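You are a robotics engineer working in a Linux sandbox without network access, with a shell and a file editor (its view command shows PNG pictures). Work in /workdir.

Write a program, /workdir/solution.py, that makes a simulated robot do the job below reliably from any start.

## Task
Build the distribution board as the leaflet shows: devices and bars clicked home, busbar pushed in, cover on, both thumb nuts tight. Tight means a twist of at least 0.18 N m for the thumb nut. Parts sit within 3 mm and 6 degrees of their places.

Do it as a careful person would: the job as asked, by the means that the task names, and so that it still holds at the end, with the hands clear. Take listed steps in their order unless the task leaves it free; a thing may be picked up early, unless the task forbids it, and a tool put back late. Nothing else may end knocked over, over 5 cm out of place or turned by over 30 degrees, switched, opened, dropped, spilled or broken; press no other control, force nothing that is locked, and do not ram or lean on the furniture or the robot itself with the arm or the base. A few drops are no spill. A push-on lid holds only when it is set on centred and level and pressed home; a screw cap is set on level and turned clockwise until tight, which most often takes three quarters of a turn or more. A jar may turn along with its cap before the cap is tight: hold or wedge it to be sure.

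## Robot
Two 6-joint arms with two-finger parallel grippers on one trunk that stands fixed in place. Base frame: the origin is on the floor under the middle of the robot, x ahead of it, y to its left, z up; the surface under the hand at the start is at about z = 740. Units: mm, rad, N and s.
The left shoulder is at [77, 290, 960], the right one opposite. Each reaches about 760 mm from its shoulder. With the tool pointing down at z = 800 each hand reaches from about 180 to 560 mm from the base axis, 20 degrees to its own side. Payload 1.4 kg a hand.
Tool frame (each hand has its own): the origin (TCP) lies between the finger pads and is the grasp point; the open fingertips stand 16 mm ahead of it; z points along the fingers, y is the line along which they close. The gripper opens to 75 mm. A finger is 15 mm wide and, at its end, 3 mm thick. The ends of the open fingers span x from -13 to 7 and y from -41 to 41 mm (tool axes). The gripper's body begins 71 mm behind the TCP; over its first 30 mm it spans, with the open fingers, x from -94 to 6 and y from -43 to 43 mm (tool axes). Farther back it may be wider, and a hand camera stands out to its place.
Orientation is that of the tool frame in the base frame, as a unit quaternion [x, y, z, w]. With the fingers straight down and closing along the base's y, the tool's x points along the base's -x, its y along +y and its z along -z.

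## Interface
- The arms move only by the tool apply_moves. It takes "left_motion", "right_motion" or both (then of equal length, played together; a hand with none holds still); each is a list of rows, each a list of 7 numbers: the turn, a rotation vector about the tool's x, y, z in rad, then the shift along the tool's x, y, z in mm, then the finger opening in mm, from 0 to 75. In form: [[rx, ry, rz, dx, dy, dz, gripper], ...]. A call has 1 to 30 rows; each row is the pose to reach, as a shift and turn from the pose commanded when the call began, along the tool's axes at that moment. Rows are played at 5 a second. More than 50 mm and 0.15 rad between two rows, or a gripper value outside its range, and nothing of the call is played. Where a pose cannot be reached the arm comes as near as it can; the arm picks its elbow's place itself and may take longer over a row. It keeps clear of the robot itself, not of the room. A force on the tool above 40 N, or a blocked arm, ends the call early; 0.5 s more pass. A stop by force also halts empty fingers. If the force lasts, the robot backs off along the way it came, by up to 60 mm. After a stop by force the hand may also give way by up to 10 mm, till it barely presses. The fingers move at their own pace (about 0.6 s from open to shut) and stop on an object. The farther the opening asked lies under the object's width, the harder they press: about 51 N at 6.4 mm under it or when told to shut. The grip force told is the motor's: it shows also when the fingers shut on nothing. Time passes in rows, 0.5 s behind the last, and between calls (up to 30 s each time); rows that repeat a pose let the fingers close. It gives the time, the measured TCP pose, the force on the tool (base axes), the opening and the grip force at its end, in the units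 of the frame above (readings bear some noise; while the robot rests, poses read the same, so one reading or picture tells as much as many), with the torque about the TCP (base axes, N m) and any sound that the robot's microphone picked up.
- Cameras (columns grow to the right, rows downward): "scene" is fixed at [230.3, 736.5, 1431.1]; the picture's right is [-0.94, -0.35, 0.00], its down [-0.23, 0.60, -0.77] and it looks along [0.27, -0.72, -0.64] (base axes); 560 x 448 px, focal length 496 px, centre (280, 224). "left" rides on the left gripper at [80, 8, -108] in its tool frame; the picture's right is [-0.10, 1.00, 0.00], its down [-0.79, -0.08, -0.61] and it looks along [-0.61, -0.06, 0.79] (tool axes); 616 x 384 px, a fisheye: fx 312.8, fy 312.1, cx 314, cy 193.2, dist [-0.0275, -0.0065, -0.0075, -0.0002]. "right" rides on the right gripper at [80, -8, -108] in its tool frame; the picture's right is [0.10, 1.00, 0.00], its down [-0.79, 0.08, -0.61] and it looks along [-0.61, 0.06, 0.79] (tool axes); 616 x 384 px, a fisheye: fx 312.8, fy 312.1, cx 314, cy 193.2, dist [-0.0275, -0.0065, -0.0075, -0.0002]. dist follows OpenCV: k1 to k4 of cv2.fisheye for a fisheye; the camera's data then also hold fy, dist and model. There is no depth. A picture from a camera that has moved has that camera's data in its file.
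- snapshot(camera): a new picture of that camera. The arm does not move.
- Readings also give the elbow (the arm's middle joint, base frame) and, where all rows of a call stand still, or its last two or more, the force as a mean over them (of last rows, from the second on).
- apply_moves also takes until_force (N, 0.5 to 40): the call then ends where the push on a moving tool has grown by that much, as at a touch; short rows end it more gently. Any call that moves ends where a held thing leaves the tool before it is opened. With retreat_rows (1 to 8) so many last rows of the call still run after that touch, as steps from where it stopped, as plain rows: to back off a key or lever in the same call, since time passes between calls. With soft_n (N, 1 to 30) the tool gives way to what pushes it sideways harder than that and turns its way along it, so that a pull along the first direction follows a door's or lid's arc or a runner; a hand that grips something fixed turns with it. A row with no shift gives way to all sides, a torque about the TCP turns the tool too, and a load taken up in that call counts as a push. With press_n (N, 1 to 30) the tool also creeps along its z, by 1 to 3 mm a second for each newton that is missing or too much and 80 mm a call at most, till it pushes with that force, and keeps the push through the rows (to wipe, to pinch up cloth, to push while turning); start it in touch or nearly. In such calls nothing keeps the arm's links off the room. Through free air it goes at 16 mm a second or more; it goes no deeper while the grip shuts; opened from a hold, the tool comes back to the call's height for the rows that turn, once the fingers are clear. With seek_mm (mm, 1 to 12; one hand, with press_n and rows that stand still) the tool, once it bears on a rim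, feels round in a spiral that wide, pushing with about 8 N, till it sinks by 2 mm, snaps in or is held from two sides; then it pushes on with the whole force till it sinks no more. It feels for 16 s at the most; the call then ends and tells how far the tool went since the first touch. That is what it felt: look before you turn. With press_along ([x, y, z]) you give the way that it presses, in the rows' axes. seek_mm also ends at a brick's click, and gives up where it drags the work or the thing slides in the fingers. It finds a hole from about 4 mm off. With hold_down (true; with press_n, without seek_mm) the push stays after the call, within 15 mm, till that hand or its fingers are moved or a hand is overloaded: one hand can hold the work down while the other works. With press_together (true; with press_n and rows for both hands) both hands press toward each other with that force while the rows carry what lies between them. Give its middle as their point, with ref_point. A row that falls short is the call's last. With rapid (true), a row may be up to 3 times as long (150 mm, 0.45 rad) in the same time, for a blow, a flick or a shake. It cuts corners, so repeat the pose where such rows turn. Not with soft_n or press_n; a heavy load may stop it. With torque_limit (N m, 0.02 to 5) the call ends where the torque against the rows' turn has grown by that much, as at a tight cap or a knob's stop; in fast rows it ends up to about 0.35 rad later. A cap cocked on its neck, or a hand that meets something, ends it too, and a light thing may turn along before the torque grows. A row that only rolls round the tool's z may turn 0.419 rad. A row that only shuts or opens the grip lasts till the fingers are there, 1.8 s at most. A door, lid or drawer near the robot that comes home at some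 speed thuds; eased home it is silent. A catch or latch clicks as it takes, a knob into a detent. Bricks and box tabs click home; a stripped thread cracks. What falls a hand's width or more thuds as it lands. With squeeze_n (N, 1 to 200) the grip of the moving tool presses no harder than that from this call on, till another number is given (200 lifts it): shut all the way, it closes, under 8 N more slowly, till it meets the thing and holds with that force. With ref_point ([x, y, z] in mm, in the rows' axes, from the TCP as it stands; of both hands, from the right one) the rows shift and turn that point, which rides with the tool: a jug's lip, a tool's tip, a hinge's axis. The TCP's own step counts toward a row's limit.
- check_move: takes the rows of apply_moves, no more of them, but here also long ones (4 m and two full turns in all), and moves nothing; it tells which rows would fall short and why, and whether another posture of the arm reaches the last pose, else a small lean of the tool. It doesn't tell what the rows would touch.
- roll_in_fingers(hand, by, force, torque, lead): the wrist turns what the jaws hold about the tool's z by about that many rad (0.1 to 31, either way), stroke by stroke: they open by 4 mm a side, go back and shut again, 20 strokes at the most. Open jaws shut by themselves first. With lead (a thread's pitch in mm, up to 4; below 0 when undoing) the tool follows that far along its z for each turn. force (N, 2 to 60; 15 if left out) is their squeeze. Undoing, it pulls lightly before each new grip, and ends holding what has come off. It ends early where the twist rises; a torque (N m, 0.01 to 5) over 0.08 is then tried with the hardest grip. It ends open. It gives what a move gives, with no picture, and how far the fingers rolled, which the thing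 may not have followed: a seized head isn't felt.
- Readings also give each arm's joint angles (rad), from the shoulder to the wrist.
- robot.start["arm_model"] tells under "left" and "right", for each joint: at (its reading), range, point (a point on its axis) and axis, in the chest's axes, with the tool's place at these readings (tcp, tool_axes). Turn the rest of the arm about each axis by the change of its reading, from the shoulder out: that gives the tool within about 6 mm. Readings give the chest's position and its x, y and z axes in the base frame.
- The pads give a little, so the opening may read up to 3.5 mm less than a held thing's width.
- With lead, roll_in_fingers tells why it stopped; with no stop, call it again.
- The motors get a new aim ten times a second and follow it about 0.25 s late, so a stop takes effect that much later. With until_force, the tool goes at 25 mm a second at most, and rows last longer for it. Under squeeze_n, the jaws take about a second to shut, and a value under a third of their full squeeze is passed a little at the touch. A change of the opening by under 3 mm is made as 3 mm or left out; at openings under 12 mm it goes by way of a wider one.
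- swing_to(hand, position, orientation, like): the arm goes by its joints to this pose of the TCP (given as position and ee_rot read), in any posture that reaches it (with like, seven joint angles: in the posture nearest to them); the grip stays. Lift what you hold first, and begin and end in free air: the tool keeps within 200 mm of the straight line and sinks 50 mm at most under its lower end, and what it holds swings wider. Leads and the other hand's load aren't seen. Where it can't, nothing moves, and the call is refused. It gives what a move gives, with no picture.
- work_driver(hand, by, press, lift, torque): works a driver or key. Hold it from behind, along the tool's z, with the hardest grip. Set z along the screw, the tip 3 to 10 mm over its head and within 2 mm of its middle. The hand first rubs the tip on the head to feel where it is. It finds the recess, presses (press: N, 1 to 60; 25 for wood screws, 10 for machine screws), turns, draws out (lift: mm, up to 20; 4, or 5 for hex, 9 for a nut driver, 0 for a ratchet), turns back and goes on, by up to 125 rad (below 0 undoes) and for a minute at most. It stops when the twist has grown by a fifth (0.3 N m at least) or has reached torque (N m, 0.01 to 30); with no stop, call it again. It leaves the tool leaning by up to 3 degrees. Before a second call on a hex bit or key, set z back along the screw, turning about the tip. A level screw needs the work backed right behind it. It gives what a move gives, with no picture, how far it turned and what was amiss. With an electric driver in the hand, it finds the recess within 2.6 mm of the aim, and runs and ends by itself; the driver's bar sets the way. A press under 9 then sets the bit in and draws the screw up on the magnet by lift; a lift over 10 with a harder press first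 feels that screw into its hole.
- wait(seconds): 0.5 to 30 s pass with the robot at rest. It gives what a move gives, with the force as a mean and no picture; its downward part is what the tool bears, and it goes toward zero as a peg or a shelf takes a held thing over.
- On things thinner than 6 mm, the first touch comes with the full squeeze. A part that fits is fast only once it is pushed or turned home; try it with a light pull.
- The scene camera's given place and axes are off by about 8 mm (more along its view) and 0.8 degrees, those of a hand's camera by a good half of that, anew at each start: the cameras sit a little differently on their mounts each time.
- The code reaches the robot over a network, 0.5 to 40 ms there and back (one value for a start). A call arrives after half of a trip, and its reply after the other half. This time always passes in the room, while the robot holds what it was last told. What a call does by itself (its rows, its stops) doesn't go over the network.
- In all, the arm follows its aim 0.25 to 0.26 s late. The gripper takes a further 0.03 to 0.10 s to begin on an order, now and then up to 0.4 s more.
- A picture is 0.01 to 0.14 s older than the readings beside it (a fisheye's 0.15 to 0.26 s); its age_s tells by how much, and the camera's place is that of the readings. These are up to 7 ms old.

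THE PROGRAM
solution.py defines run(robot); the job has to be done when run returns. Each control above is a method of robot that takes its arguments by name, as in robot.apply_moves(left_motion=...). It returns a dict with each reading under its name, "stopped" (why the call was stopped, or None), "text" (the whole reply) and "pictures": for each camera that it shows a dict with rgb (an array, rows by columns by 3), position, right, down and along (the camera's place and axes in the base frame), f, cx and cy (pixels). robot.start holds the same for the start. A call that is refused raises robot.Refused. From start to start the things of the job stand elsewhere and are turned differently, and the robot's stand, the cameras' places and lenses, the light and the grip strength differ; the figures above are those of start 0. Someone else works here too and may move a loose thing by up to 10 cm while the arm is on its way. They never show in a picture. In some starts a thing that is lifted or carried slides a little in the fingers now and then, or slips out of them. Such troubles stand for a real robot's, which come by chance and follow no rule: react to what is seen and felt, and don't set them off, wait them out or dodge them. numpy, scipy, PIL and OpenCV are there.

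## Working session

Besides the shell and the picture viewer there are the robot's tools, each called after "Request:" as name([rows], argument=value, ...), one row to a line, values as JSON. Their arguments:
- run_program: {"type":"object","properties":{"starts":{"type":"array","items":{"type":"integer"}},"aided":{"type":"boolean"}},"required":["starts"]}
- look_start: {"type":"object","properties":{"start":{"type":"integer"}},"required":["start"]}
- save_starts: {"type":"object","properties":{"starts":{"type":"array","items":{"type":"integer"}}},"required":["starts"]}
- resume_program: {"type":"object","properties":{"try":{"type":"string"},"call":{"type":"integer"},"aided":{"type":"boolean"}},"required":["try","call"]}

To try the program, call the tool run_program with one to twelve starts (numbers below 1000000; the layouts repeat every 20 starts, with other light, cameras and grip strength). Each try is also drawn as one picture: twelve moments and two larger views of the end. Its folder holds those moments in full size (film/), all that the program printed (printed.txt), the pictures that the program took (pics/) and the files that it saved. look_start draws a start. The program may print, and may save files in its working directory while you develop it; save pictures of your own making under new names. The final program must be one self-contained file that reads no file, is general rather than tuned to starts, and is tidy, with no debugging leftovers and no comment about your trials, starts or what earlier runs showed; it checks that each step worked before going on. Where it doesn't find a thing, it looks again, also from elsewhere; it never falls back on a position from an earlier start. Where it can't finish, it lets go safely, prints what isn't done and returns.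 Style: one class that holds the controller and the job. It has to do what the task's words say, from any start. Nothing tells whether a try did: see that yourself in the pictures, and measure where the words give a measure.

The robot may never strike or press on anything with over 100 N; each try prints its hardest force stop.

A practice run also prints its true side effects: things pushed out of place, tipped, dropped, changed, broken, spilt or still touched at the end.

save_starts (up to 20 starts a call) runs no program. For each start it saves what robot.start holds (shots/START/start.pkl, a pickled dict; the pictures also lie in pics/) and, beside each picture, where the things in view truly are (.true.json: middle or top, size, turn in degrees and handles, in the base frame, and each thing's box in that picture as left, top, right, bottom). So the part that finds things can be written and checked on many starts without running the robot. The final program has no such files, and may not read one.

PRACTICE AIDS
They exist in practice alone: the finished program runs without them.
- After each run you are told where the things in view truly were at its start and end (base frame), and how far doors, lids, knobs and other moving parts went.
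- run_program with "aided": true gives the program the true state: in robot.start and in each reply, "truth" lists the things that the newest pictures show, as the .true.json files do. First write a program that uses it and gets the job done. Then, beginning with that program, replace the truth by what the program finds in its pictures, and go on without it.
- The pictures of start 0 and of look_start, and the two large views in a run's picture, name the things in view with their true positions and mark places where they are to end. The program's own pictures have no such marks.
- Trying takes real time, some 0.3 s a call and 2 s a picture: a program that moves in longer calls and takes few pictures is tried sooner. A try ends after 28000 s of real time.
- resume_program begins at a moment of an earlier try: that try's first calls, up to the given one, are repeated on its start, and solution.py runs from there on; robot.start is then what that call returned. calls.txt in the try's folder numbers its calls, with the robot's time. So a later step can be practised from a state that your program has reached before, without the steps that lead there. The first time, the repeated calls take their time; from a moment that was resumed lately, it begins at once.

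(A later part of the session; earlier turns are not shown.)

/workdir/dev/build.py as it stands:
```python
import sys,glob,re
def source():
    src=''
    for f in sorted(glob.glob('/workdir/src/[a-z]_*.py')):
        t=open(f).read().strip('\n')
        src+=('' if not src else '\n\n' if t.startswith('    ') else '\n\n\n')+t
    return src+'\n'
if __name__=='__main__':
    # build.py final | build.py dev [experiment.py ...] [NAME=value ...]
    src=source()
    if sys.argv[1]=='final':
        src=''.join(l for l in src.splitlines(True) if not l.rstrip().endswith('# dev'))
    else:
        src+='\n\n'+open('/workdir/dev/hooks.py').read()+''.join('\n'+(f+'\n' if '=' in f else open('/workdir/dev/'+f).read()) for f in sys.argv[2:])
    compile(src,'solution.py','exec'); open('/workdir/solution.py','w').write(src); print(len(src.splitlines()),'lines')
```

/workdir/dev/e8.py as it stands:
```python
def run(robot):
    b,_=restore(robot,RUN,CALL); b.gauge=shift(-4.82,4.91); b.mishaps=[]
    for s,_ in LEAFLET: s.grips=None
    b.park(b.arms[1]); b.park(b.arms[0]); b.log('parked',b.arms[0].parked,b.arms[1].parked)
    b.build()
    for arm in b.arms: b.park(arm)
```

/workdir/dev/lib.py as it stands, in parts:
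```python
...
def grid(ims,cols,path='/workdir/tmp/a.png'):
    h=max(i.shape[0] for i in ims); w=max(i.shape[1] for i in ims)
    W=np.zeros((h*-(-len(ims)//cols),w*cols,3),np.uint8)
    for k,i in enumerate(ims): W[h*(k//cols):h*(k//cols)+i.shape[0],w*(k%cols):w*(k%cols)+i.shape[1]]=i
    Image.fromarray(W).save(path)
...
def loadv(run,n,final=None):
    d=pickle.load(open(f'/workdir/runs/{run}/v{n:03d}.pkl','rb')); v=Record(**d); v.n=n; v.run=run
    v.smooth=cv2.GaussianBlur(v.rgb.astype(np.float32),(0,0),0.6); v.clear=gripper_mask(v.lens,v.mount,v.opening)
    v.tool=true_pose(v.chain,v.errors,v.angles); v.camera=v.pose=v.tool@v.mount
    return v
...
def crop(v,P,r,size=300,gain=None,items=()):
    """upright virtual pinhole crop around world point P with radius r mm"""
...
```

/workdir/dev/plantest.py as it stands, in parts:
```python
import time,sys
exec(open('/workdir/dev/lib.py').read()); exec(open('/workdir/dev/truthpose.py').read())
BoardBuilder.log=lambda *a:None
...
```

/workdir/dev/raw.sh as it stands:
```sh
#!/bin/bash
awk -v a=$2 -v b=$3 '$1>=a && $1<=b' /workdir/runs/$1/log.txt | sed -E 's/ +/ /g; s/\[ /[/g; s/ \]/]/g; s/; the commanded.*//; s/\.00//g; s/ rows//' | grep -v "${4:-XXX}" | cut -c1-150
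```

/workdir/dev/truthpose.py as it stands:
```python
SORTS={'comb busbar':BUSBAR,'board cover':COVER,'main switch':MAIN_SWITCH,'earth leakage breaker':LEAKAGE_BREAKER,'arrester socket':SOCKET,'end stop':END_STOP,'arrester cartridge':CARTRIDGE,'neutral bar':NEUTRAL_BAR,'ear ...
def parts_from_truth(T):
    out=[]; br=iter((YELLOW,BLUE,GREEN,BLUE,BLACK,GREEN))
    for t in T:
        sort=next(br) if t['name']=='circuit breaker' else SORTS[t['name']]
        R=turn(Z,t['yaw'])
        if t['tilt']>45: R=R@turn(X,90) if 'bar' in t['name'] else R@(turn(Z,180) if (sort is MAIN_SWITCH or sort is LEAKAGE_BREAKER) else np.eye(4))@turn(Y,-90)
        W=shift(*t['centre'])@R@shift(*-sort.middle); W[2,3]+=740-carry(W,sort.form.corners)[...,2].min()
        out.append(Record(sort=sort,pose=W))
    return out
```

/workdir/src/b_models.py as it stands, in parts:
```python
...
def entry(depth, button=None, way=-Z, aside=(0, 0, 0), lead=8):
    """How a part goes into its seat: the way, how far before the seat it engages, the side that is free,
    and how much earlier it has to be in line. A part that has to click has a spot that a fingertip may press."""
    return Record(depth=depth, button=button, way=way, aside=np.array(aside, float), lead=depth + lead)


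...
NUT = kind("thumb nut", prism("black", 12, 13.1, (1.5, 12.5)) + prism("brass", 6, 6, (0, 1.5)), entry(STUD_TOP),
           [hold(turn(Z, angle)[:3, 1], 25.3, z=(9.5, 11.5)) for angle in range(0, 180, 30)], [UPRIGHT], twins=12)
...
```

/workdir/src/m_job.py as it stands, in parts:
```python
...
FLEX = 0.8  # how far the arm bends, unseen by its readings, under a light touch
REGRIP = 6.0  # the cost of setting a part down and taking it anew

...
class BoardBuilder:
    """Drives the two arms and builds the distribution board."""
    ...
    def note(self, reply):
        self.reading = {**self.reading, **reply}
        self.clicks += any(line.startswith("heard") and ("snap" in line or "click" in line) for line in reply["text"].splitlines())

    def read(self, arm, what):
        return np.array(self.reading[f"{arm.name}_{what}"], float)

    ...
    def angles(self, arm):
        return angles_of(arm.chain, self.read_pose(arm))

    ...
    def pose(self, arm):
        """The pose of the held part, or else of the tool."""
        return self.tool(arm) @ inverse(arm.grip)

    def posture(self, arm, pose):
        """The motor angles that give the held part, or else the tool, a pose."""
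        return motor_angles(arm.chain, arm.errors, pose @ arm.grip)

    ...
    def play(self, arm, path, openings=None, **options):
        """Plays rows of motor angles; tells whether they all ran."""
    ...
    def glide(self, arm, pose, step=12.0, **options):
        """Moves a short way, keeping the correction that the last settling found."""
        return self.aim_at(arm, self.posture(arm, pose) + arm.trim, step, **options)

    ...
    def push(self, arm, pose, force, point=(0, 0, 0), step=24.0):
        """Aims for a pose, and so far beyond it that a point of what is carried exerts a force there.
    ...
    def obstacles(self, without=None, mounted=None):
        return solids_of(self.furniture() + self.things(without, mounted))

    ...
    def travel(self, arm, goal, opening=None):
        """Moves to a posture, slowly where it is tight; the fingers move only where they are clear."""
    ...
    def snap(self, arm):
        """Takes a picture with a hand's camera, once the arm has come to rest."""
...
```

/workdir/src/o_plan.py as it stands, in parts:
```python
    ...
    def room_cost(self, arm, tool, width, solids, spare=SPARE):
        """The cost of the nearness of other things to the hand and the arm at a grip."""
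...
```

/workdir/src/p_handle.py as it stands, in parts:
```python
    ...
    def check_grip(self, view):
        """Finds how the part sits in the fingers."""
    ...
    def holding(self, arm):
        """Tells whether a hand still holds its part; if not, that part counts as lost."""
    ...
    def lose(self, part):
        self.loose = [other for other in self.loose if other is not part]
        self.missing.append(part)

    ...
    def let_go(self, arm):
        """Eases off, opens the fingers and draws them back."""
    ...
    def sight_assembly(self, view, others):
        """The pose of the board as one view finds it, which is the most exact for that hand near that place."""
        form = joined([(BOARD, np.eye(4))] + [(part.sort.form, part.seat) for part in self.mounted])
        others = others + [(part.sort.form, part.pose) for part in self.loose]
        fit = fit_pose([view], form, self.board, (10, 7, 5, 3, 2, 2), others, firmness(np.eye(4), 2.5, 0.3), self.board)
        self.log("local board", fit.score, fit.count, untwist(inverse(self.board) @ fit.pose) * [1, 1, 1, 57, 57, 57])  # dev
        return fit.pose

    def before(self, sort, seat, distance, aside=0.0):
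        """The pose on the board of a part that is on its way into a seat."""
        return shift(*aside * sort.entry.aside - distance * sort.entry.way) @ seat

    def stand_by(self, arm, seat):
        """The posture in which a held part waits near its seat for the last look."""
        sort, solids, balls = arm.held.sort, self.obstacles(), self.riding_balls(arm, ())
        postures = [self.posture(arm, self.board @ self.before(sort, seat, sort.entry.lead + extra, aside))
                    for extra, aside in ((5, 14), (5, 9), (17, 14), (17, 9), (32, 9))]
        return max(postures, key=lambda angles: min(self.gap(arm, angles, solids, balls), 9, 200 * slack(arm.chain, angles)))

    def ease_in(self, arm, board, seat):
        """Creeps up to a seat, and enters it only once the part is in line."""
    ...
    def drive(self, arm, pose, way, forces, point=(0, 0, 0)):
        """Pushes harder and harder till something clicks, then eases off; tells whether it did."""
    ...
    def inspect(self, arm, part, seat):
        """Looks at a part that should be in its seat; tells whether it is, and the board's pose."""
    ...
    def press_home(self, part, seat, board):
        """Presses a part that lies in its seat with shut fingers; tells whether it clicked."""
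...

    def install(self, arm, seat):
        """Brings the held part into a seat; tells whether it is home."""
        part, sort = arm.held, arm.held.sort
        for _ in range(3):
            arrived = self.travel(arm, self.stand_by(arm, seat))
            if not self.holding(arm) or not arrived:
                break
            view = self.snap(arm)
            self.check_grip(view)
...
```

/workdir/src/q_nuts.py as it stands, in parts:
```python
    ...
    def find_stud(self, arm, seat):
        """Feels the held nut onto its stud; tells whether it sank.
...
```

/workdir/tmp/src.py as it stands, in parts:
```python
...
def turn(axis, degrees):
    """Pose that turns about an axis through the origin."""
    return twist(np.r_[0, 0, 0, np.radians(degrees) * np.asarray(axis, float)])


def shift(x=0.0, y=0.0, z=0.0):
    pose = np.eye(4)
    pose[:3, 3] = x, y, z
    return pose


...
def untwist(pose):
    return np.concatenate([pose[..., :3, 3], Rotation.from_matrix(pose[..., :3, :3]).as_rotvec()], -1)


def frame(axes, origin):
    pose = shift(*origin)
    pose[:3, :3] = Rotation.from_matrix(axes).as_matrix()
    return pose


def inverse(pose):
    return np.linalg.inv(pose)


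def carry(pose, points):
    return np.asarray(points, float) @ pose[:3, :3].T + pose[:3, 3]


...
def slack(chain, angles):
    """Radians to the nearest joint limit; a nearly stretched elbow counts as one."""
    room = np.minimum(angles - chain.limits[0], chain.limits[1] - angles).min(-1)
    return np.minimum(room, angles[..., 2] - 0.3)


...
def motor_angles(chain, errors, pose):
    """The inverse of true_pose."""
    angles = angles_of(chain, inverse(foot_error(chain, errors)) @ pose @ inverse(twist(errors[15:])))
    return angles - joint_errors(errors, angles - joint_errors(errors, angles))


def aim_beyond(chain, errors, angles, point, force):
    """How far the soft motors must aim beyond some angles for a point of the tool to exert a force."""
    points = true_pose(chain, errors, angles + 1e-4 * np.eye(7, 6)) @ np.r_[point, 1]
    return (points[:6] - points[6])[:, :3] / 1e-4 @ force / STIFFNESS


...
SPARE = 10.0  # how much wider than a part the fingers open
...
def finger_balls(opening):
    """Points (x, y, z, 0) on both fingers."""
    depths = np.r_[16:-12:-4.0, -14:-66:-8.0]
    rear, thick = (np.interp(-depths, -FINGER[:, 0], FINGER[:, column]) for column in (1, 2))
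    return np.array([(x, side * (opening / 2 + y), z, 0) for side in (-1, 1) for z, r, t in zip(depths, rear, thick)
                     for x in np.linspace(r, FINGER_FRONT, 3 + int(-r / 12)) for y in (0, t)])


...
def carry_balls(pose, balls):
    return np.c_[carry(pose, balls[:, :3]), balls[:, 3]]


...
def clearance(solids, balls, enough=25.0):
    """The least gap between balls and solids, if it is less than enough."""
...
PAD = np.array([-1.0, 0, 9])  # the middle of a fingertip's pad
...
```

Request:
resume_program(try="018_start0", call=1017, aided=true)

```text
start 0: the program crashed; ended at 1590 s after 359 calls; force stops 0; side effects: db cover is still touched; picture: runs/026_start0/film.png
truly, at the start (base frame, mm): comb busbar middle [634.0, -9.0, 747.0], turned -99.0 degrees; board cover middle [593.0, -426.0, 751.0], turned 4.0 degrees; main switch middle [457.0, 382.0, 758.0], turned 11.0 degrees; earth leakage breaker middle [328.0, -39.0, 758.0], turned 179.0 degrees; circuit breaker middle [635.0, 300.0, 777.0], turned -114.0 degrees; circuit breaker middle [533.0, 124.0, 777.0], turned -89.0 degrees; circuit breaker middle [350.0, 192.0, 777.0], turned -97.0 degrees; circuit breaker middle [389.0, 286.0, 777.0], turned -90.0 degrees; circuit breaker middle [349.0, 122.0, 777.0], turned -84.0 degrees; circuit breaker middle [495.0, 176.0, 777.0], turned -61.0 degrees; arrester socket middle [341.0, -409.0, 749.0], turned 178.0 degrees; end stop middle [242.0, -192.0, 745.0], turned -166.0 degrees; arrester cartridge middle [332.0, -146.0, 747.0], turned -19.0 degrees; neutral bar middle [546.0, -283.0, 747.0], turned -140.0 degrees; earth bar middle [624.0, 142.0, 747.0], turned 73.0 degrees; thumb nut middle [386.0,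 -252.0, 746.0], turned -71.0 degrees
truly, at the end (base frame, mm): comb busbar middle [448.0, -94.0, 776.0], turned -90.0 degrees; board cover middle [495.0, -81.0, 809.0], turned -90.0 degrees; main switch middle [495.0, 5.0, 788.0], turned -90.0 degrees; earth leakage breaker middle [495.0, -31.0, 788.0], turned -90.0 degrees; circuit breaker middle [495.0, -58.0, 788.0], turned -90.0 degrees; circuit breaker middle [495.0, -75.0, 788.0], turned -90.0 degrees; circuit breaker middle [495.0, -93.0, 788.0], turned -90.0 degrees; circuit breaker middle [495.0, -111.0, 788.0], turned -90.0 degrees; circuit breaker middle [495.0, -129.0, 788.0], turned -90.0 degrees; circuit breaker middle [495.0, -147.0, 788.0], turned -90.0 degrees; arrester socket middle [495.0, -165.0, 782.0], turned -90.0 degrees; arrester cartridge middle [495.0, -166.0, 813.0], turned -91.0 degrees; neutral bar middle [559.0, -25.0, 759.0], turned 90.0 degrees; earth bar middle [559.0, -135.0, 759.0], turned 90.0 degrees; thumb nut middle [495.0, 52.0, 806.0], turned 58.0 degrees; thumb nut middle [647.0, -296.0, 746.0], turned -55.0 degrees
Traceback (most recent call last):
  File "solution.py", line 1674, in run
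    b.build()
    ~~~~~~~^^
  File "solution.py", line 1567, in build
    elif not self.advance(part):
             ~~~~~~~~~~~~^^^^^^
  File "solution.py", line 1535, in advance
    self.install(move.arm, move.seat)
    ~~~~~~~~~~~~^^^^^^^^^^^^^^^^^^^^^
  File "solution.py", line 1451, in install
    return self.screw_on(arm, board, seat)
           ~~~~~~~~~~~~~^^^^^^^^^^^^^^^^^^
  File "solution.py", line 1735, in _screw2
    _screw(b,arm,board,seat)
    ~~~~~~^^^^^^^^^^^^^^^^^^
  File "solution.py", line 1712, in _screw
    b.play(arm,path(now,mid,1,0))
    ~~~~~~^^^^^^^^^^^^^^^^^^^^^^^
  File "solution.py", line 883, in play
    self.note(self.robot.apply_moves(**{arm.name + "_motion": rows}, **options))
              ~~~~~~~~~~~~~~~~~~~~~~^^^^^^^^^^^^^^^^^^^^^^^^^^^^^^^^^^^^^^^^^^^
  File "solution.py", line 1579, in g
    def g(**kw): _N[0]+=1; return f(**kw)
                                  ~^^^^^^
Refused: row 1 steps farther than a row can; nothing moved
```

```bash
cd /workdir && grep -E "NUT|SHORT|stopped|heard| grip|LOST|chord" runs/026_start0/log.txt | sed -E 's/ +/ /g; s/\[ /[/g; s/\.0,/,/g; s/\.00//g' | cut -c1-200 | awk '/chord/{c++; last=$0; next} {if(c) print "   chords",c,last; c=0; print}'
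```

```text
1181.1 grip 0.44 34.50 [1.2 -0.05 -0.35 0.06 -0.08 -0.04]
1206.9 grip 0.54 34.50 [0.55 0.06 -0.39 -0.03 1.56 -0.01]
1212.8 NUT top 10.31 [-1.88 -0.96]
   chords 6 1220.9 chord 5 [0.01 -0.89 -5.13] 0.96
1222.5 NUT 0 [0. 0. -0.] True [-3.1 -0.52 4.61] ([495, 52, 813.0], 127, 0) 16s
1227.9 NUT top 8.57 [-3.43 -1.76]
   chords 7 1238.1 chord 6 [-0.31 -0.73 -6.2 ] 1.35
1239.5 NUT 1 [1.64 -0.12 -2.18] True [-4.23 -2.67 2.27] ([495, 52, 813.0], 127, 0) 16s
1244.8 NUT top 9.52 [-2.48 -1.29]
   chords 1 1250.2 chord 0 [-1.17 0.07 -5.95] 1
1251.6 NUT 2 [0.71 0.05 -0.77] True [-3.89 -1.76 3.87] ([495, 52, 813.0], 127, 0) 11s
1256.1 NUT top 9.30 [-2.98 -1.56]
   chords 9 1269.8 chord 8 [0.22 -3.54 -2.12] 1.18
1271.4 NUT 3 [1.33 -0.1 -2.06] True [-3.76 -3.08 2.37] ([495, 52, 813.0], 127, 0) 19s
1275.9 NUT top 8 [-3.85 -1.96]
   chords 5 1286.1 chord 4 [-1.81 0.34 -6.46] 1.14
1287.5 NUT 4 [1.98 -0.17 -3.58] True [-5.46 -2.26 1.32] ([495, 52, 813.0], 127, 0) 15s
1293.6 NUT top 10.81 [-1.55 -0.78]
   chords 8 1305.3 chord 7 [-2.05 2.36 -3.14] 0.89
1306.8 NUT 5 [-0.24 0.51 0.62] True [-3.45 -0.02 5.36] ([495, 52, 813.0], 127, 0) 18s
1310.8 NUT top 10.81 [-1.64 -0.84]
   chords 1 1314.6 chord 0 [1.24 -0.15 -5.88] 1
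1316.1 NUT 6 [-1.65 -0.13 1.31] True [-0.19 -1.58 5.07] ([495, 52, 813.0], 127, 0) 8s
1321.0 NUT top 8.34 [-3.67 -1.88]
   chords 10 1335.2 chord 9 [0.71 2.61 -0.99] 1.23
1338.4 NUT 7 [2.09 0.98 -3.76] True [-5.82 -2.67 1.59] ([495, 52, 813.0], 128, 0) 21s
1343.6 NUT top 10.83 [-1.54 -0.82]
   chords 6 1352.9 chord 5 [-1.41 -0.52 -4.55] 0.89
1354.3 NUT 8 [0.59 0.24 0.64] True [-4.18 -0.48 5.3 ] ([495, 52, 813.0], 128, 0) 15s
1360.4 NUT top 8.95 [-3. -1.69]
   chords 1 1363.5 chord 0 [-0.58 0.89 -5.29] 1
1365.0 NUT 9 [0.01 0.11 -1.07] True [-3.47 -0.79 2.95] ([495, 52, 813.0], 128, 0) 10s
1365.0 NUT range 110 -110 7 ([495, 52, 813.0], 128, 0)
1368.7 NUT stroke 0 [-0.77 0.56 5.95 -0.02 0.19 -108.92] [-0.01 0.08 0. ] ([495, 52, 812.0], 18, 0) None
1368.7 NUT lag 0.10 23.8 13.2
1377.6 NUT back [-0.65 1.4 2.2 0. 0.24 109.32] ([495, 52, 812.0], 18, 0)
1386.5 NUT stroke 1 [-0.94 0.84 0.76 0.01 0.35 -108.66] [-0.01 -0.02 0.08] ([495, 52, 812.0], 154, 0) None
1386.5 NUT lag 0.14 23.9 9.9
1395.4 NUT back [-0.81 0.18 1.75 -0.26 -0.06 109.28] ([495, 52, 812.0], 153, 0)
1404.2 NUT stroke 2 [-0.98 0.94 0.95 -0.1 0.26 -108.8 ] [0.05 0.08 0.04] ([495, 52, 811.0], -71, 0) None
1404.2 NUT lag 0.12 23.8 10.6
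1413.1 NUT back [-0.4 1.07 2.24 0.02 0.06 109.43] ([495, 52, 811.0], -72, 0)
1422.1 NUT stroke 3 [-1.13 1.06 0.67 0.18 -0.02 -108.84] [-0.05 -0.01 0.04] ([495, 52, 810.0], 65, 0) None
1422.1 NUT lag 0.14 23.9 10.0
1431.1 NUT back [-1.48 0.81 2.28 0.11 0.32 109.24] ([495, 52, 810.0], 67, 0)
1439.9 NUT stroke 4 [-1.36 -0.01 1.43 -0.21 0.37 -108.89] [0.1 0.04 0. ] ([495, 52, 810.0], -156, 0) None
1439.9 NUT lag 0.08 24.3 10.2
1448.8 NUT back [-0.67 1.39 3.7 0. 0.24 109.32] ([495, 52, 810.0], -157, 0)
1457.9 NUT stroke 5 [-0.95 0.74 0.81 -0.3 0.09 -108.91] [0.02 -0.03 0.05] ([495, 52, 809.0], -17, 0) None
1457.9 NUT lag 0.11 24.9 10.3
1467.1 NUT back [0.03 0.98 1.76 -0.08 -0.03 109.44] ([495, 52, 809.0], -17, 0)
1476.1 NUT stroke 6 [-0.77 -0.32 0.89 -0.46 0.07 -108.64] [0.03 0.09 0.1 ] ([495, 52, 809.0], 124, 0) None
1476.1 NUT lag 0.14 25.1 13.2
1485.1 NUT back [-0.21 0.33 3.4 -0.17 0.25 109.41] ([495, 52, 809.0], 124, 0)
1494.1 NUT stroke 7 [-1.74 -0.11 1.29 -0.48 0.26 -108.77] [0.13 0.15 0.02] ([495, 52, 808.0], -94, 0) None
1494.1 NUT lag 0.12 25.3 13.5
1503.2 NUT back [0. 0.76 3.36 -0.07 -0.05 109.28] ([495, 52, 808.0], -94, 0)
1512.5 NUT stroke 8 [-1.18 1.8 1.12 -0.27 0.25 -108.64] [0.08 0.15 0.05] ([495, 52, 807.0], 63, 0) None
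1512.5 NUT lag 0.17 23.4 13.1
1521.8 NUT back [0.67 0.15 3.76 -0.07 -0.03 109.44] ([495, 52, 807.0], 63, 0)
1530.7 NUT stroke 9 [-1.47 0.93 1.62 -0.29 0.26 -108.79] [0.06 0.08 0.05] ([495, 52, 807.0], -161, 0) None
1530.7 NUT lag 0.13 23.6 10.2
1539.6 NUT back [0.07 1.69 2.61 0.02 0.23 109.25] ([495, 52, 807.0], -161, 0)
1549.4 NUT stroke 10 [-2.04 7.46 2.6 0.42 1.98 -109.02] [-0.02 0. 0.05] ([495, 52, 807.0], 95, 0) None
1549.4 NUT lag 0.09 21.7 9.4
1559.0 NUT back [-15.53 58.14 13.56 8.51 -6.98 104.95] ([495, 52, 807.0], 58, 0)
1568.8 NUT stroke 11 [18.28 6.08 0.45 4.24 -1.33 -108.21] [0.03 0.05 0.03] ([495, 52, 806.0], 58, 0) None
1568.8 NUT lag 0.20 0.0 39.0
1577.7 NUT back [-12.32 57.79 10.61 7.87 -7.63 105.03] ([495, 52, 807.0], 58, 0)
1587.5 NUT stroke 12 [19.07 4.78 -0.16 4.25 -1.89 -108.23] [0. 0. 0.05] ([495, 52, 806.0], 58, 0) None
1587.5 NUT lag 0.20 0.0 0.1
```

```bash
cd /workdir && dev/raw.sh 026_start0 1363 1388 "servo" | cut -c1-130;  dev/raw.sh 026_start0 1530 1560 "servo" | cut -c1-130; grep -c . runs/026_start0/log.txt; dev/raw.sh 026_start0 1195 1365 "servo" | grep -o "w [0-9.]* g" | uniq -c | head -20; ls runs/026_start0/pics | tail -30 | head -12
```

```text
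1363.5 #1246 l 1 [494.4 42.6 827.5] err [3.5 -4.2 5.9] F [0.5 -0.3 -0.1] w 23 g 51.10 
1363.5 chord 0 [-0.58 0.89 -5.29] 1
1364.3 #1247 l 1 [494. 42.4 826.1] err [7.5 -5.7 15.] F [-1.4 0.4 5.6] w 23 g 50.50 
1365.0 #1248 l 1 [494.3 42.7 826.8] err [2.4 -1.8 5.1] F [-1. 1.6 1.3] w 23 g 51.30 
1365.0 NUT 9 [0.01 0.11 -1.07] True [-3.47 -0.79 2.95] ([495.0, 52.0, 813.0], 128.0, 0) 10s
1365.0 NUT range 110 -110 7 ([495.0, 52.0, 813.0], 128.0, 0)
1368.7 #1251 l 15 [492.7 43.4 825.2] err [5.9 -4.1 13.5] F [-0.1 0.4 2.9] w 23.80 g 13.20 {'squeeze_n': 12} 
1368.7 NUT stroke 0 [-0.77 0.56 5.95 -0.02 0.19 -108.92] [-0.01 0.08 0.] ([495.0, 52.0, 812.0], 18.0, 0) None
1368.7 NUT lag 0.10 23.8 13.2
1369.4 #1254 l 1 [494. 43.5 825.8] err [1.2 -0.8 5.6] F [-2.5 -0.2 1.7] w 23.80 g 13.90 
1370.5 #1255 l 2 [493.5 43.7 821.3] err [0.7 -0.6 1.1] F [0.9 -0.6 2.3] w 33.60 g 0.10 
1375.9 #1256 l 24 [495.8 41.7 821.8] err [-0.1 -2.3 1.4] F [1.5 -0.7 -0.6] w 33.60 g 0.10 
1377.6 #1257 l 6 [494.9 43.9 821.2] err [-1. -1.3 1.2] F [-4. 1.5 -0.2] w 33.60 g 0.10 
1377.6 NUT back [-0.65 1.4 2.2 0. 0.24 109.32] ([495.0, 52.0, 812.0], 18.0, 0)
1379.3 #1259 l 3 [494.6 44.5 820.7] err [-1.3 -0.7 0.7] F [-1.8 1.1 0.5] w 24.30 g 12.80 
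1384.8 #1260 l 24 [493.7 42. 820.5] err [7.8 -4.9 14.6] F [-1.1 -0.3 5.1] w 23.80 g 10.40 {'squeeze_n': 12} 
1386.5 #1261 l 6 [492.6 43.1 820.] err [5.9 -4.4 14.3] F [-0.6 1. 2.5] w 23.90 g 9.90 {'squeeze_n': 12} 
1386.5 NUT stroke 1 [-0.94 0.84 0.76 0.01 0.35 -108.66] [-0.01 -0.02 0.08] ([495.0, 52.0, 812.0], 154.0, 0) None
1386.5 NUT lag 0.14 23.9 9.9
1387.2 #1264 l 1 [493.3 43. 821.7] err [0.5 -1.3 1.5] F [1.3 -0.6 1.] w 23.90 g 10.30 
1530.7 #1341 l 6 [492.7 42.6 820.9] err [6. -4.9 15.2] F [3.3 -0.8 3.9] w 23.60 g 10.20 {'squeeze_n': 12} 
1530.7 NUT stroke 9 [-1.47 0.93 1.62 -0.29 0.26 -108.79] [0.06 0.08 0.05] ([495.0, 52.0, 807.0], -161.0, 0) None
1530.7 NUT lag 0.13 23.6 10.2
1531.4 #1344 l 1 [492.3 43.1 821.3] err [-0.5 -1.2 1.1] F [-1.1 0.6 -0.6] w 23.60 g 10.20 
1532.5 #1345 l 2 [492.3 43. 821.9] err [-0.5 -1.3 1.7] F [-0.1 1.5 -0.3] w 33.60 g 0.10 
1537.8 #1346 l 24 [494.3 42.5 822.4] err [-1.6 -1.5 2.] F [-1.4 1.5 0.2] w 33.60 g 0 
1539.6 #1347 l 6 [494.3 44.4 821.6] err [-1.6 -0.8 1.6] F [2.5 -1.6 0.9] w 33.60 g 0 
1539.6 NUT back [0.07 1.69 2.61 0.02 0.23 109.25] ([495.0, 52.0, 807.0], -161.0, 0)
1541.3 #1349 l 3 [494.2 44.2 822.] err [-1.7 -1. 2.] F [0.2 -1.8 0.9] w 24.30 g 11.60 
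1547.1 #1350 l 24 [493.5 35.2 820.9] err [7.6 -11.7 15.] F [-2. 0.4 2.4] w 21.90 g 9.30 {'squeeze_n': 12} 
1549.4 #1351 l 6 [487.6 39.2 821.7] err [0.9 -8.3 16.] F [0.9 -1.8 3.4] w 21.70 g 9.40 {'squeeze_n': 12} 
1549.4 NUT stroke 10 [-2.04 7.46 2.6 0.42 1.98 -109.02] [-0.02 0. 0.05] ([495.0, 52.0, 807.0], 95.0, 0) None
1549.4 NUT lag 0.09 21.7 9.4
1550.7 #1354 l 1 [487.4 38.6 823.4] err [-5.4 -5.7 3.2] F [-1.3 -0.2 0.1] w 20.50 g 9 
1551.8 #1355 l 2 [483.8 43. 823.4] err [-9. -1.3 3.2] F [-1.6 -0.1 0.3] w 33.40 g 0.10 
1557.3 #1356 l 24 [456.1 13.7 828.7] err [-39.8 -30.3 8.3] F [-8. -3.7 2.5] w 33.60 g 0.80 
1559.0 #1357 l 6 [454.3 4.4 831.] err [-41.6 -40.8 11.] F [-8.7 -3.9 1.8] w 33.10 g 0 
1559.0 NUT back [-15.53 58.14 13.56 8.51 -6.98 104.95] ([495.0, 52.0, 807.0], 58.0, 0)
523
      5 w 35.50 g
    134 w 23.20 g
     58 w 23 g
1396_left.json
1396_left.png
1400_left.json
1400_left.png
1401_left.json
1401_left.png
1406_left.json
1406_left.png
1410_left.json
1410_left.png
1411_left.json
1411_left.png
```

```bash
cd /workdir && ls runs/026_start0/pics | tr '\n' ' ' | cut -c1-1500; grep -n snapshot runs/026_start0/calls.txt | tail -42 | awk '{printf "%s %s; ",$1,$2}'
```

```text
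1080_left.json 1080_left.png 1088_right.json 1088_right.png 1097_right.json 1097_right.png 1106_left.json 1106_left.png 1115_left.json 1115_left.png 1135_left.json 1135_left.png 1156_left.json 1156_left.png 1173_left.json 1173_left.png 1196_left.json 1196_left.png 1218_left.json 1218_left.png 1241_left.json 1241_left.png 1254_left.json 1254_left.png 1279_left.json 1279_left.png 1300_left.json 1300_left.png 1315_left.json 1315_left.png 1316_left.json 1316_left.png 1318_left.json 1318_left.png 1319_left.json 1319_left.png 1324_left.json 1324_left.png 1328_left.json 1328_left.png 1329_left.json 1329_left.png 1334_left.json 1334_left.png 1338_left.json 1338_left.png 1339_left.json 1339_left.png 1344_left.json 1344_left.png 1349_left.json 1349_left.png 1350_left.json 1350_left.png 1355_left.json 1355_left.png 1359_left.json 1359_left.png 1360_left.json 1360_left.png 1365_left.json 1365_left.png 1369_left.json 1369_left.png 1370_left.json 1370_left.png 1375_left.json 1375_left.png 1379_left.json 1379_left.png 1380_left.json 1380_left.png 1385_left.json 1385_left.png 1390_left.json 1390_left.png 1391_left.json 1391_left.png 1396_left.json 1396_left.png 1400_left.json 1400_left.png 1401_left.json 1401_left.png 1406_left.json 1406_left.png 1410_left.json 1410_left.png 1411_left.json 1411_left.png 1416_left.json 1416_left.png 1420_left.json 1420_left.png 1421_left.json 1421_left.png 1426_left.json 1426_left.png 1430_left.json 1430_left.png 1431_left.json 1431_left.png 1437_left.json 14
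1214:1214 1338.4; 1234:1234 1354.3; 1249:1249 1365.0; 1250:1250 1365.1; 1252:1252 1368.7; 1253:1253 1368.7; 1258:1258 1377.6; 1262:1262 1386.5; 1263:1263 1386.5; 1268:1268 1395.4; 1272:1272 1404.2; 1273:1273 1404.2; 1278:1278 1413.1; 1282:1282 1422.1; 1283:1283 1422.1; 1288:1288 1431.1; 1292:1292 1439.9; 1293:1293 1439.9; 1298:1298 1448.8; 1302:1302 1457.9; 1303:1303 1457.9; 1308:1308 1467.1; 1312:1312 1476.1; 1313:1313 1476.1; 1318:1318 1485.1; 1322:1322 1494.1; 1323:1323 1494.1; 1328:1328 1503.2; 1332:1332 1512.5; 1333:1333 1512.5; 1338:1338 1521.8; 1342:1342 1530.7; 1343:1343 1530.7; 1348:1348 1539.6; 1352:1352 1549.4; 1353:1353 1549.4; 1358:1358 1559.0; 1362:1362 1568.8; 1363:1363 1568.8; 1368:1368 1577.7; 1372:1372 1587.5; 1373:1373 1587.5; 
```

```bash
cd /workdir && cat > tmp/t.py <<'E'
exec(open('/workdir/dev/lib.py').read())
ims=[]
v=loadv('026_start0',3)
for n in (1115,1135,1315,1328,1410,1416,1420,1426):
    rgb=np.array(Image.open(f'runs/026_start0/pics/{n}_left.png').convert('RGB'))
    v.rgb=rgb
    ims.append(crop(v,carry(v.tool,(0,0,12)),30,320,gain=2.2))
grid(ims,4)
E
python tmp/t.py
```

```text
(no output)
```

View /workdir/tmp/a.png

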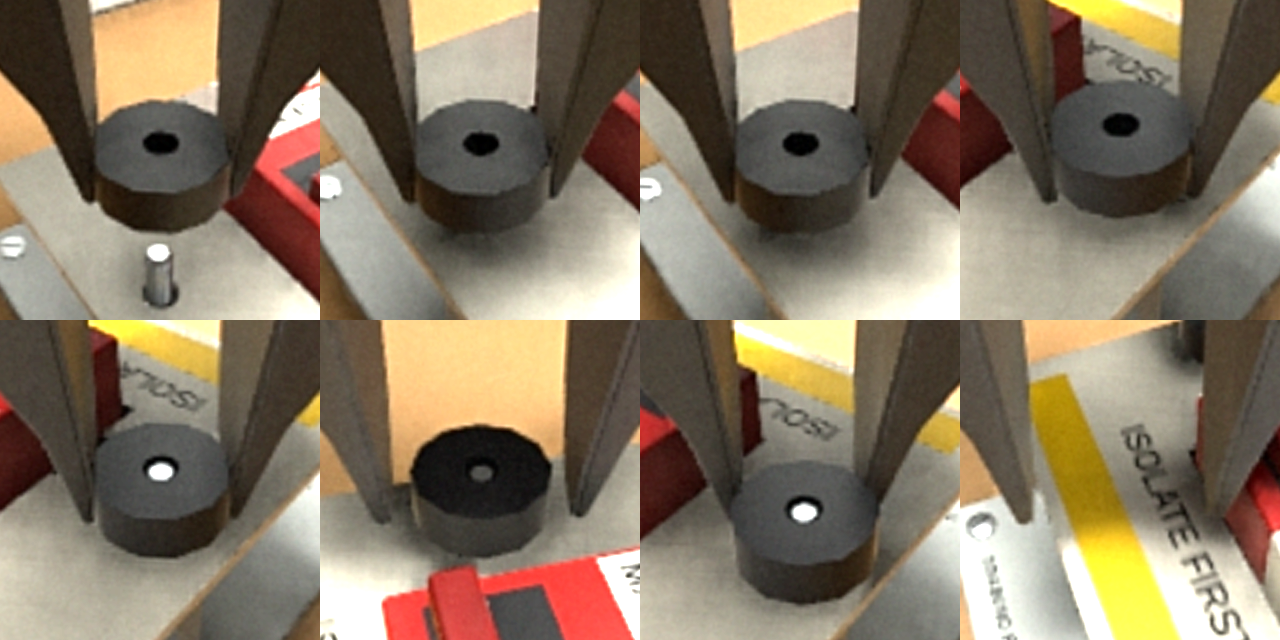

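```bash
cd /workdir && cat >> src/q_nuts.py <<'E'

    def stroke_ends(self, arm, seat):
        """How far, in degrees, the hand may turn about a stud: counterclockwise and clockwise."""
        solids = self.obstacles()

        def free(degrees):
            tool = seat @ turn(Z, degrees) @ arm.grip
            return (slack(arm.chain, motor_angles(arm.chain, arm.errors, tool)) > 0.06
                    and np.isfinite(self.room_cost(arm, tool, arm.width, solids)))

        return [[0, *itertools.takewhile(free, range(0, 48 * step, step))][-1] for step in (5, -5)]

    def sweep(self, arm, seat, start, end, force=0):
        """Rows that turn the hand about a stud, bearing down on it."""
        rows = [self.posture(arm, seat @ turn(Z, degrees)) for degrees in np.linspace(start, end, int(abs(end - start) / 7.5) + 2)]
        return [angles + aim_beyond(arm.chain, arm.errors, angles, inverse(arm.grip)[:3, 3], -force * Z) for angles in rows]

    def spin_of(self, arm, seat, near):
        """The hand's turn about a stud, in degrees near a given value."""
        return near + np.degrees(untwist(inverse(seat @ turn(Z, near)) @ self.pose(arm))[5])

    def tighten(self, arm, seat, spin, end):
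        """Turns a nut that resists on by small steps with the hardest grip; tells whether it became tight."""
        for count, degrees in enumerate(np.arange(spin, end, -1.2)):
            self.play(arm, self.sweep(arm, seat, degrees, degrees)[:1] * 3, 0, squeeze_n=200)
            torque = self.read(arm, "ft_torque")[2]
            self.log("NUT step", degrees, self.spin_of(arm, seat, degrees), torque, self.read(arm, "width"), self.probe(arm, seat))  # dev
            if torque > TIGHT or not self.holding(arm) or count > 4 and torque < 0.1:
                return torque > TIGHT
        return False

    def screw_on(self, arm, seat):
        """Puts the held nut on its stud and turns it down, stroke by stroke; tells whether it is tight."""
        if not self.find_stud(arm, seat):
            self.glide(arm, shift(z=18) @ self.pose(arm))
            return False
        found = inverse(seat) @ self.tool(arm)
        arm.grip = frame(arm.grip[:3, :3], (0, 0, 12)) @ shift(*-PAD)
        start, end = self.stroke_ends(arm, seat)
        arm.grip, centred, spin, turned, tight = found, arm.grip, 0, 0, False
        self.log("NUT ends", start, end)  # dev
        while not tight and turned < 9 * 360 and start - end > 15 and self.holding(arm):
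            reached = end
            if not self.play(arm, self.sweep(arm, seat, spin, end, 3), 0, squeeze_n=25, torque_limit=0.2):
                reached = self.spin_of(arm, seat, (spin + end) / 2)
                self.log("NUT stop", reached, turned, self.read(arm, "ft_torque"), self.probe(arm, seat))  # dev
                tight = self.tighten(arm, seat, reached, end)
            if arm.held:
                reached = self.spin_of(arm, seat, reached)
                turned += max(spin - reached, 10)
                self.log("NUT stroke", turned, untwist(inverse(seat @ turn(Z, reached)) @ self.pose(arm))[:3], self.read(arm, "ft_torque"), self.read(arm, "width"), self.probe(arm, seat))  # dev
            if arm.held and not tight:
                rest = self.sweep(arm, seat, reached, reached)
                arm.grip, spin = centred, start
                back = self.sweep(arm, seat, reached, start)
                self.play(arm, rest * 2 + back + back[-1:] * 6, [0] * 2 + [arm.width + SPARE] * (len(back) + 3) + [0] * 5)
        self.play(arm, [self.angles(arm)], squeeze_n=200)
        return tight
E
python - <<'E'
p='/workdir/src/m_job.py'; s=open(p).read()
s=s.replace("REGRIP = 6.0","TIGHT = 0.45  # N m on a thumb nut: what is asked, and what the joints' friction may add to the reading\nREGRIP = 6.0")
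open(p,'w').write(s)
p='/workdir/src/p_handle.py'; s=open(p).read()
a=s.index("    def install(")
s=s[:a]+'''    def push_in(self, arm, board, seat):
        """Pushes the held part into a seat, and tells whether it is home; one that sticks is drawn back."""
        part, sort = arm.held, arm.held.sort
        self.ease_in(arm, board, seat)
        way = board[:3, :3] @ sort.entry.way
        self.push(arm, board @ seat, 5 * way)
        short = (board @ seat - self.pose(arm))[:3, 3] @ way
        self.log("SHORT", short)  # dev
        self.checkpoint("in", arm=arm, seat=seat, board=board)  # dev
        forces = (9,) if sort.entry.button is None else (10, 15, 19, 23, 27)
        clicked = short < 7 and self.drive(arm, board @ seat, way, forces)
        short = (board @ seat - self.pose(arm))[:3, 3] @ way
        self.log("SHORT", short, clicked)  # dev
        if not self.holding(arm):
            return False
        if not clicked and short > 3.5:
            self.glide(arm, board @ self.before(sort, seat, sort.entry.lead + 5, 2))
            return False
        self.let_go(arm)
        placed, board = self.inspect(arm, part, seat)
        if clicked or placed and (sort.entry.button is None or any(self.press_home(part, seat, board) for _ in range(2))):
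            return True
        self.loose.append(part)
        return False

    def install(self, arm, seat):
        """Brings the held part into a seat, in up to three goes."""
        part = arm.held
        for _ in range(3):
            if not (arm.held and self.travel(arm, self.stand_by(arm, seat)) and self.holding(arm)):
                break
            view = self.snap(arm)
            self.check_grip(view)
            board = self.sight_assembly(view, [(part.sort.form, self.pose(arm))])
            hand = carry_balls(self.board @ seat @ arm.grip, np.vstack([arm.balls, finger_balls(arm.width)]))
            if clearance(self.obstacles(), hand) < -1.5:
                self.log("GRIP WONT DO")  # dev
                break
            if self.screw_on(arm, board @ seat) if part.sort is NUT else self.push_in(arm, board, seat):
                part.seat = seat
                self.mounted.append(part)
                return
        self.mishaps.append((arm, self.board @ seat @ arm.grip))
'''
open(p,'w').write(s)
p='/workdir/src/q_nuts.py'; s=open(p).read()
s=s.replace('''        self.play(arm, [self.angles(arm)], squeeze_n=200)
        return tight
''','''        self.play(arm, [self.angles(arm)], squeeze_n=200)
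        if arm.held:
            part = arm.held
            self.let_go(arm)
            if not tight:
                self.lose(part)
        return tight
''')
open(p,'w').write(s)
E
cat > dev/e10.py <<'E'
def _nut(b,arm,seat):
    b.note(b.robot.snapshot(camera=arm.name)); T=[t for t in b.reading['truth'] if 'nut' in t['name']]
    t=min(T,key=lambda t:np.linalg.norm(np.array(t['centre'])-seat[:3,3]),default=None)
    global TIGHT; TIGHT=0.45 if len(b.mounted)==15 else 1.7
    return t and (t['centre'],t['yaw'],t['tilt']),[l for l in b.last.splitlines() if 'heard' in l]
BoardBuilder.probe=_nut
_note=BoardBuilder.note
def _note2(b,r):
    if 'pictures' not in r or not r['pictures']: b.last=r['text']
    _note(b,r)
BoardBuilder.note=_note2
E
sed -i '/^def _screw/,$d' dev/e6.py; echo "BoardBuilder.probe=lambda *a:''" >> dev/hooks.py
python dev/build.py dev truthpose.py SURVEY_ONLY=False e6.py "RUN='018_start0'" CALL=1017 LIMIT=2500 e8.py e10.py
```

```text
1748 lines
```

Request:
resume_program(try="018_start0", call=1017, aided=true)

```text
start 0: the program crashed; ended at 1411 s after 115 calls; force stops 0; side effects: none; picture: runs/027_start0/film.png
truly, at the start (base frame, mm): comb busbar middle [634.0, -9.0, 747.0], turned -99.0 degrees; board cover middle [593.0, -426.0, 751.0], turned 4.0 degrees; main switch middle [457.0, 382.0, 758.0], turned 11.0 degrees; earth leakage breaker middle [328.0, -39.0, 758.0], turned 179.0 degrees; circuit breaker middle [635.0, 300.0, 777.0], turned -114.0 degrees; circuit breaker middle [533.0, 124.0, 777.0], turned -89.0 degrees; circuit breaker middle [350.0, 192.0, 777.0], turned -97.0 degrees; circuit breaker middle [389.0, 286.0, 777.0], turned -90.0 degrees; circuit breaker middle [349.0, 122.0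, 777.0], turned -84.0 degrees; circuit breaker middle [495.0, 176.0, 777.0], turned -61.0 degrees; arrester socket middle [341.0, -409.0, 749.0], turned 178.0 degrees; end stop middle [242.0, -192.0, 745.0], turned -166.0 degrees; arrester cartridge middle [332.0, -146.0, 747.0], turned -19.0 degrees; neutral bar middle [546.0, -283.0, 747.0], turned -140.0 degrees; earth bar middle [624.0, 142.0, 747.0], turned 73.0 degrees; thumb nut middle [386.0, -252.0, 746.0], turned -71.0 degrees
truly, at the end (base frame, mm): comb busbar middle [448.0, -94.0, 776.0], turned -90.0 degrees; board cover middle [495.0, -81.0, 809.0], turned -90.0 degrees; main switch middle [495.0, 6.0, 788.0], turned -90.0 degrees; earth leakage breaker middle [495.0, -30.0, 788.0], turned -90.0 degrees; circuit breaker middle [495.0, -57.0, 788.0], turned -90.0 degrees; circuit breaker middle [495.0, -75.0, 788.0], turned -90.0 degrees; circuit breaker middle [495.0, -93.0, 788.0], turned -90.0 degrees; circuit breaker middle [495.0, -111.0, 788.0], turned -90.0 degrees; circuit breaker middle [495.0, -129.0, 788.0], turned -90.0 degrees; circuit breaker middle [495.0, -147.0, 788.0], turned -90.0 degrees; arrester socket middle [495.0, -165.0, 782.0], turned -90.0 degrees; end stop middle [495.0, -179.0, 768.0], turned -91.0 degrees; arrester cartridge middle [495.0, -166.0, 813.0], turned -91.0 degrees; thumb nut middle [495.0, 52.0, 807.0], turned 74.0 degrees; thumb nut middle [647.0, -296.0, 746.0], turned -55.0 degrees; leaflet middle [787.0, -113.0, 873.0], turned -91.0 degrees
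Traceback (most recent call last):
  File "solution.py", line 1735, in run
    b.build()
    ~~~~~~~^^
  File "solution.py", line 1627, in build
    self.find_missing()
    ~~~~~~~~~~~~~~~~~^^
  File "solution.py", line 1705, in _find_missing
    new=[q for q in from_truth(b,T) if q.sort is p.sort or ('breaker' in q.sort.name and 'breaker' in p.sort.name and not 'leak' in q.sort.name+p.sort.name)]
                    ~~~~~~~~~~^^^^^
  File "solution.py", line 1696, in from_truth
    parts=parts_from_truth(T)
  File "solution.py", line 1686, in parts_from_truth
    sort=next(br) if t['name']=='circuit breaker' else SORTS[t['name']]
                                                       ~~~~~^^^^^^^^^^^
KeyError: 'leaflet'
```

```bash
cd /workdir && grep -E "NUT|SHORT|stopped|heard| grip|LOST" runs/027_start0/log.txt | sed -E 's/ +/ /g; s/\[ /[/g; s/\.0,/,/g; s/\.00//g' | cut -c1-200; dev/raw.sh 027_start0 1345 1411 | head -30
```

```text
1181.5 grip 0.44 37 [1.33 -0.05 -0.83 0.03 0.04 -0. ]
1207.9 grip 0.57 35.50 [0.91 0.07 -0.76 -0.08 1.24 0.05]
1211.8 NUT top 9.98 [-2.09 -1.14]
1219.3 NUT ends 110 -110
1223.3 NUT stroke 109.29 [0.85 -0.28 -1.94] [0.05 0.14 0.04] 24.7 (([495, 52, 812.0], 5, 0), [])
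1241.3 NUT stroke 328.40 [-0.48 -0.37 -1.65] [0.02 0.1 0.03] 23.8 (([495, 52, 812.0], 154, 0), [])
1258.9 NUT stroke 547.60 [0.05 -0.92 -1.26] [0.19 0.19 0.03] 23.8 (([495, 52, 811.0], -70, 0), [])
1277.0 NUT stroke 766.70 [-0.14 -1.03 -1.02] [-0.18 -0.05 0.07] 23.8 (([495, 52, 811.0], 65, 0), [])
1294.6 NUT stroke 986.15 [-0.3 -0.38 -1.23] [0. 0.01 0.04] 23.8 (([495, 52, 810.0], -159, 0), [])
1312.2 NUT stroke 1205.38 [-1.18 -0.58 -1.55] [-0.05 -0.02 0.09] 23.8 (([495, 52, 809.0], -24, 0), [])
1330.6 NUT stroke 1424.50 [-0.24 0.38 -1.69] [-0.09 -0.02 0.04] 23.8 (([495, 52, 809.0], 111, 0), [])
1349.0 NUT stroke 1643.61 [1.04 -0.06 -0.97] [0.13 0.07 0.03] 23.6 (([495, 52, 808.0], -115, 0), [])
1366.9 NUT stroke 1862.93 [-0.29 -0.24 -1.22] [0.22 0.17 0.01] 23.6 (([495, 52, 807.0], 20, 0), [])
1384.9 NUT stroke 2082.03 [0.68 0.07 -0.92] [0.11 0.02 0.04] 23.6 (([495, 52, 807.0], 155, 0), [])
1401.7 #1119 l 7 rows [494.2 29.5 828. ] err [3.2 -18.1 16.9] F [-2.3 1.3 1.2] w 6.30 g 3.20 {'squeeze_n': 25, 'torque_limit': 0.2} stopped in row 3 (left hand): the torque grew by the amount asked; t
1401.7 NUT stop -62.70 2082.03 [-0.08 -0.03 0.1 ] (([495, 52, 807.0], 75, 0), [])
1402.8 NUT step -62.70 -64.77 0 0.0 (([495, 52, 807.0], 75, 0), [])
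1402.8 LOST thumb nut 0.0 25.30
1346.5 #1103 l 24 [494. 45.9 820.7] err [5.4 -2.7 9.3] F [-2.6 2.5 2.3] w 23.80 g 22.30 {'squeeze_n': 25, 'torque_limit': 0.2} 
1349.0 #1104 l 7 [496.2 45.4 821.1] err [5.2 -2.2 10.] F [3.9 -1.4 3.6] w 23.60 g 21.50 {'squeeze_n': 25, 'torque_limit': 0.2} 
1349.0 NUT stroke 1643.61 [1.04 -0.06 -0.97] [0.13 0.07 0.03] 23.6 (([495.0, 52.0, 808.0], -115.0, 0), [])
1354.9 #1106 l 24 [492.1 42.6 824.1] err [-0.6 -1.5 1.6] F [1.9 -0.6 -0.4] w 35.70 g 0.10 
1359.6 #1107 l 17 [494.4 42.7 822.3] err [-0. -0.2 0.5] F [0.8 -1.5 1.2] w 24.10 g 24.70 
1365.0 #1108 l 24 [493.7 45.1 821.2] err [5.1 -3.5 9.8] F [-2.4 -0.6 2.6] w 23.80 g 22.20 {'squeeze_n': 25, 'torque_limit': 0.2} 
1366.9 #1109 l 7 [495. 45. 820.8] err [4. -2.6 9.7] F [0. -0.5 1.1] w 23.60 g 22.30 {'squeeze_n': 25, 'torque_limit': 0.2} 
1366.9 NUT stroke 1862.93 [-0.29 -0.24 -1.22] [0.22 0.17 0.01] 23.6 (([495.0, 52.0, 807.0], 20.0, 0), [])
1372.5 #1111 l 24 [491.6 43.4 823.1] err [-1.1 -0.7 0.6] F [-0.9 1.5 -0.3] w 35.50 g 0.10 
1377.6 #1112 l 17 [494. 42.7 822.4] err [-0.4 -0.2 0.6] F [0.1 0.4 1.7] w 24.10 g 24.80 
1383.0 #1113 l 24 [493.7 45. 821.2] err [5.1 -3.6 9.8] F [-3.4 2. 1.6] w 23.80 g 22.30 {'squeeze_n': 25, 'torque_limit': 0.2} 
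1384.9 #1114 l 7 [495.9 45.5 821.1] err [4.9 -2.1 10.] F [0.2 -1.4 2.2] w 23.60 g 22.60 {'squeeze_n': 25, 'torque_limit': 0.2} 
1384.9 NUT stroke 2082.03 [0.68 0.07 -0.92] [0.11 0.02 0.04] 23.6 (([495.0, 52.0, 807.0], 155.0, 0), [])
1390.4 #1116 l 24 [491.8 44. 823.5] err [-0.9 -0.1 1.] F [0. 0.1 -0.8] w 35.50 g 0 
1395.0 #1117 l 17 [493.9 43.6 822.9] err [-0.5 0.7 1.1] F [-0.4 0.4 0.6] w 24.10 g 23.90 
1400.7 #1118 l 24 [494.9 32.6 824.1] err [6.3 -16. 12.7] F [-2.5 0.6 4.2] w 15.60 g 21.40 {'squeeze_n': 25, 'torque_limit': 0.2} 
1401.7 #1119 l 7 [494.2 29.5 828.] err [3.2 -18.1 16.9] F [-2.3 1.3 1.2] w 6.30 g 3.20 {'squeeze_n': 25, 'torque_limit': 0.2} stopped in row 3 (left h
1401.7 NUT stop -62.70 2082.03 [-0.08 -0.03 0.1] (([495.0, 52.0, 807.0], 75.0, 0), [])
1402.8 #1121 l 3 [494.1 30.6 828.6] err [0.1 -15. 6.2] F [-3.3 -2.2 1.9] w 0 g 39 {'squeeze_n': 200} 
1402.8 NUT step -62.70 -64.77 0 0.0 (([495.0, 52.0, 807.0], 75.0, 0), [])
1402.8 LOST thumb nut 0.0 25.30
1403.5 #1123 l 1 [493.5 28. 830.2] err [-1.4 -2.1 -0.4] F [2.4 -2.2 2.5] w 0 g 39.40 
1404.7 #1124 l 2 [492.3 32.1 829.] err [-2.6 2. -1.6] F [-0.5 1.5 0.6] w 35 g 0 
1406.0 #1125 l 4 [493.3 42.5 870.5] err [-1.4 1.8 -6.6] F [-0.4 0.6 -0.2] w 35 g 0 
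1406.7 #1126 l 1 [493.1 44.1 868.2] err [-0.2 1.6 -2.3] F [-1.4 1.4 -0.3] w 35 g 0.20 {'squeeze_n': 200} 
1406.7 CHECKPOINT step 1126
1408.4 #1127 l 6 [446.2 -10. 891.9] err [-0.7 1.7 -3.4] F [1.6 -1.7 0.5] w 0 g 38.90 
1409.2 #1128 l 1 [445.8 -10.3 891.5] err [-0.4 -0.3 -0.4] F [0.3 0.2 -0.7] w 0 g 39 
1409.2 #1129 view 4 left
1410.5 #1130 l 4 [404.1 -13.7 872.3] err [-0.6 0.2 -4.5] F [0.8 0.2 -0.2] w 0 g 39.10 
```

```bash
cd /workdir && python - <<'E'
p='/workdir/src/q_nuts.py'; s=open(p).read()
a=s.index("    def spin_of(")
s=s[:a]+'''    def screw_on(self, arm, seat):
        """Puts the held nut on its stud and turns it down, stroke by stroke; tells whether it is tight."""
        part = arm.held
        if not self.find_stud(arm, seat):
            self.glide(arm, shift(z=18) @ self.pose(arm))
            return False
        found = inverse(seat) @ self.tool(arm)
        arm.grip = centred = frame(arm.grip[:3, :3], (0, 0, 12)) @ shift(*-PAD)
        start, end = self.stroke_ends(arm, seat)
        arm.grip, spin, turned, torque = found, 0, 0, 0
        self.log("NUT ends", start, end)  # dev
        while torque < TIGHT and turned < 9 * 360 and start - end > 15 and self.holding(arm):
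            if spin > end:
                step = min(spin - end, 90 if turned < 5.6 * 360 else 3)
                self.play(arm, self.sweep(arm, seat, spin, spin - step, 3)[1:], 0)
                spin, turned, torque = spin - step, turned + step, self.read(arm, "ft_torque")[2]
                self.log("NUT step", turned, spin, untwist(inverse(seat @ turn(Z, spin)) @ self.pose(arm))[[0,1,2,5]] * [1,1,1,57.3], torque, self.read(arm, "width"), self.probe(arm, seat))  # dev
            else:
                rest = self.sweep(arm, seat, end, end)
                arm.grip, spin = centred, start
                back = self.sweep(arm, seat, end, start)
                self.play(arm, rest + back[:1] + back + back[-1:] * 4, [0] * 2 + [arm.width + SPARE] * (len(back) + 2) + [0] * 3)
        if arm.held:
            self.let_go(arm)
            if torque < TIGHT:
                self.lose(part)
        return torque >= TIGHT
'''
open(p,'w').write(s)
p='/workdir/dev/truthpose.py'; s=open(p).read()
s=s.replace("    for t in T:\n","    for t in T:\n        if t['name'] not in SORTS and t['name']!='circuit breaker': continue\n"); open(p,'w').write(s)
E
sed -i 's/TIGHT=0.45 if/TIGHT=0.40 if/' dev/e10.py
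python dev/build.py dev truthpose.py SURVEY_ONLY=False e6.py "RUN='018_start0'" CALL=1017 LIMIT=1900 e8.py e10.py
```

```text
1730 lines
```

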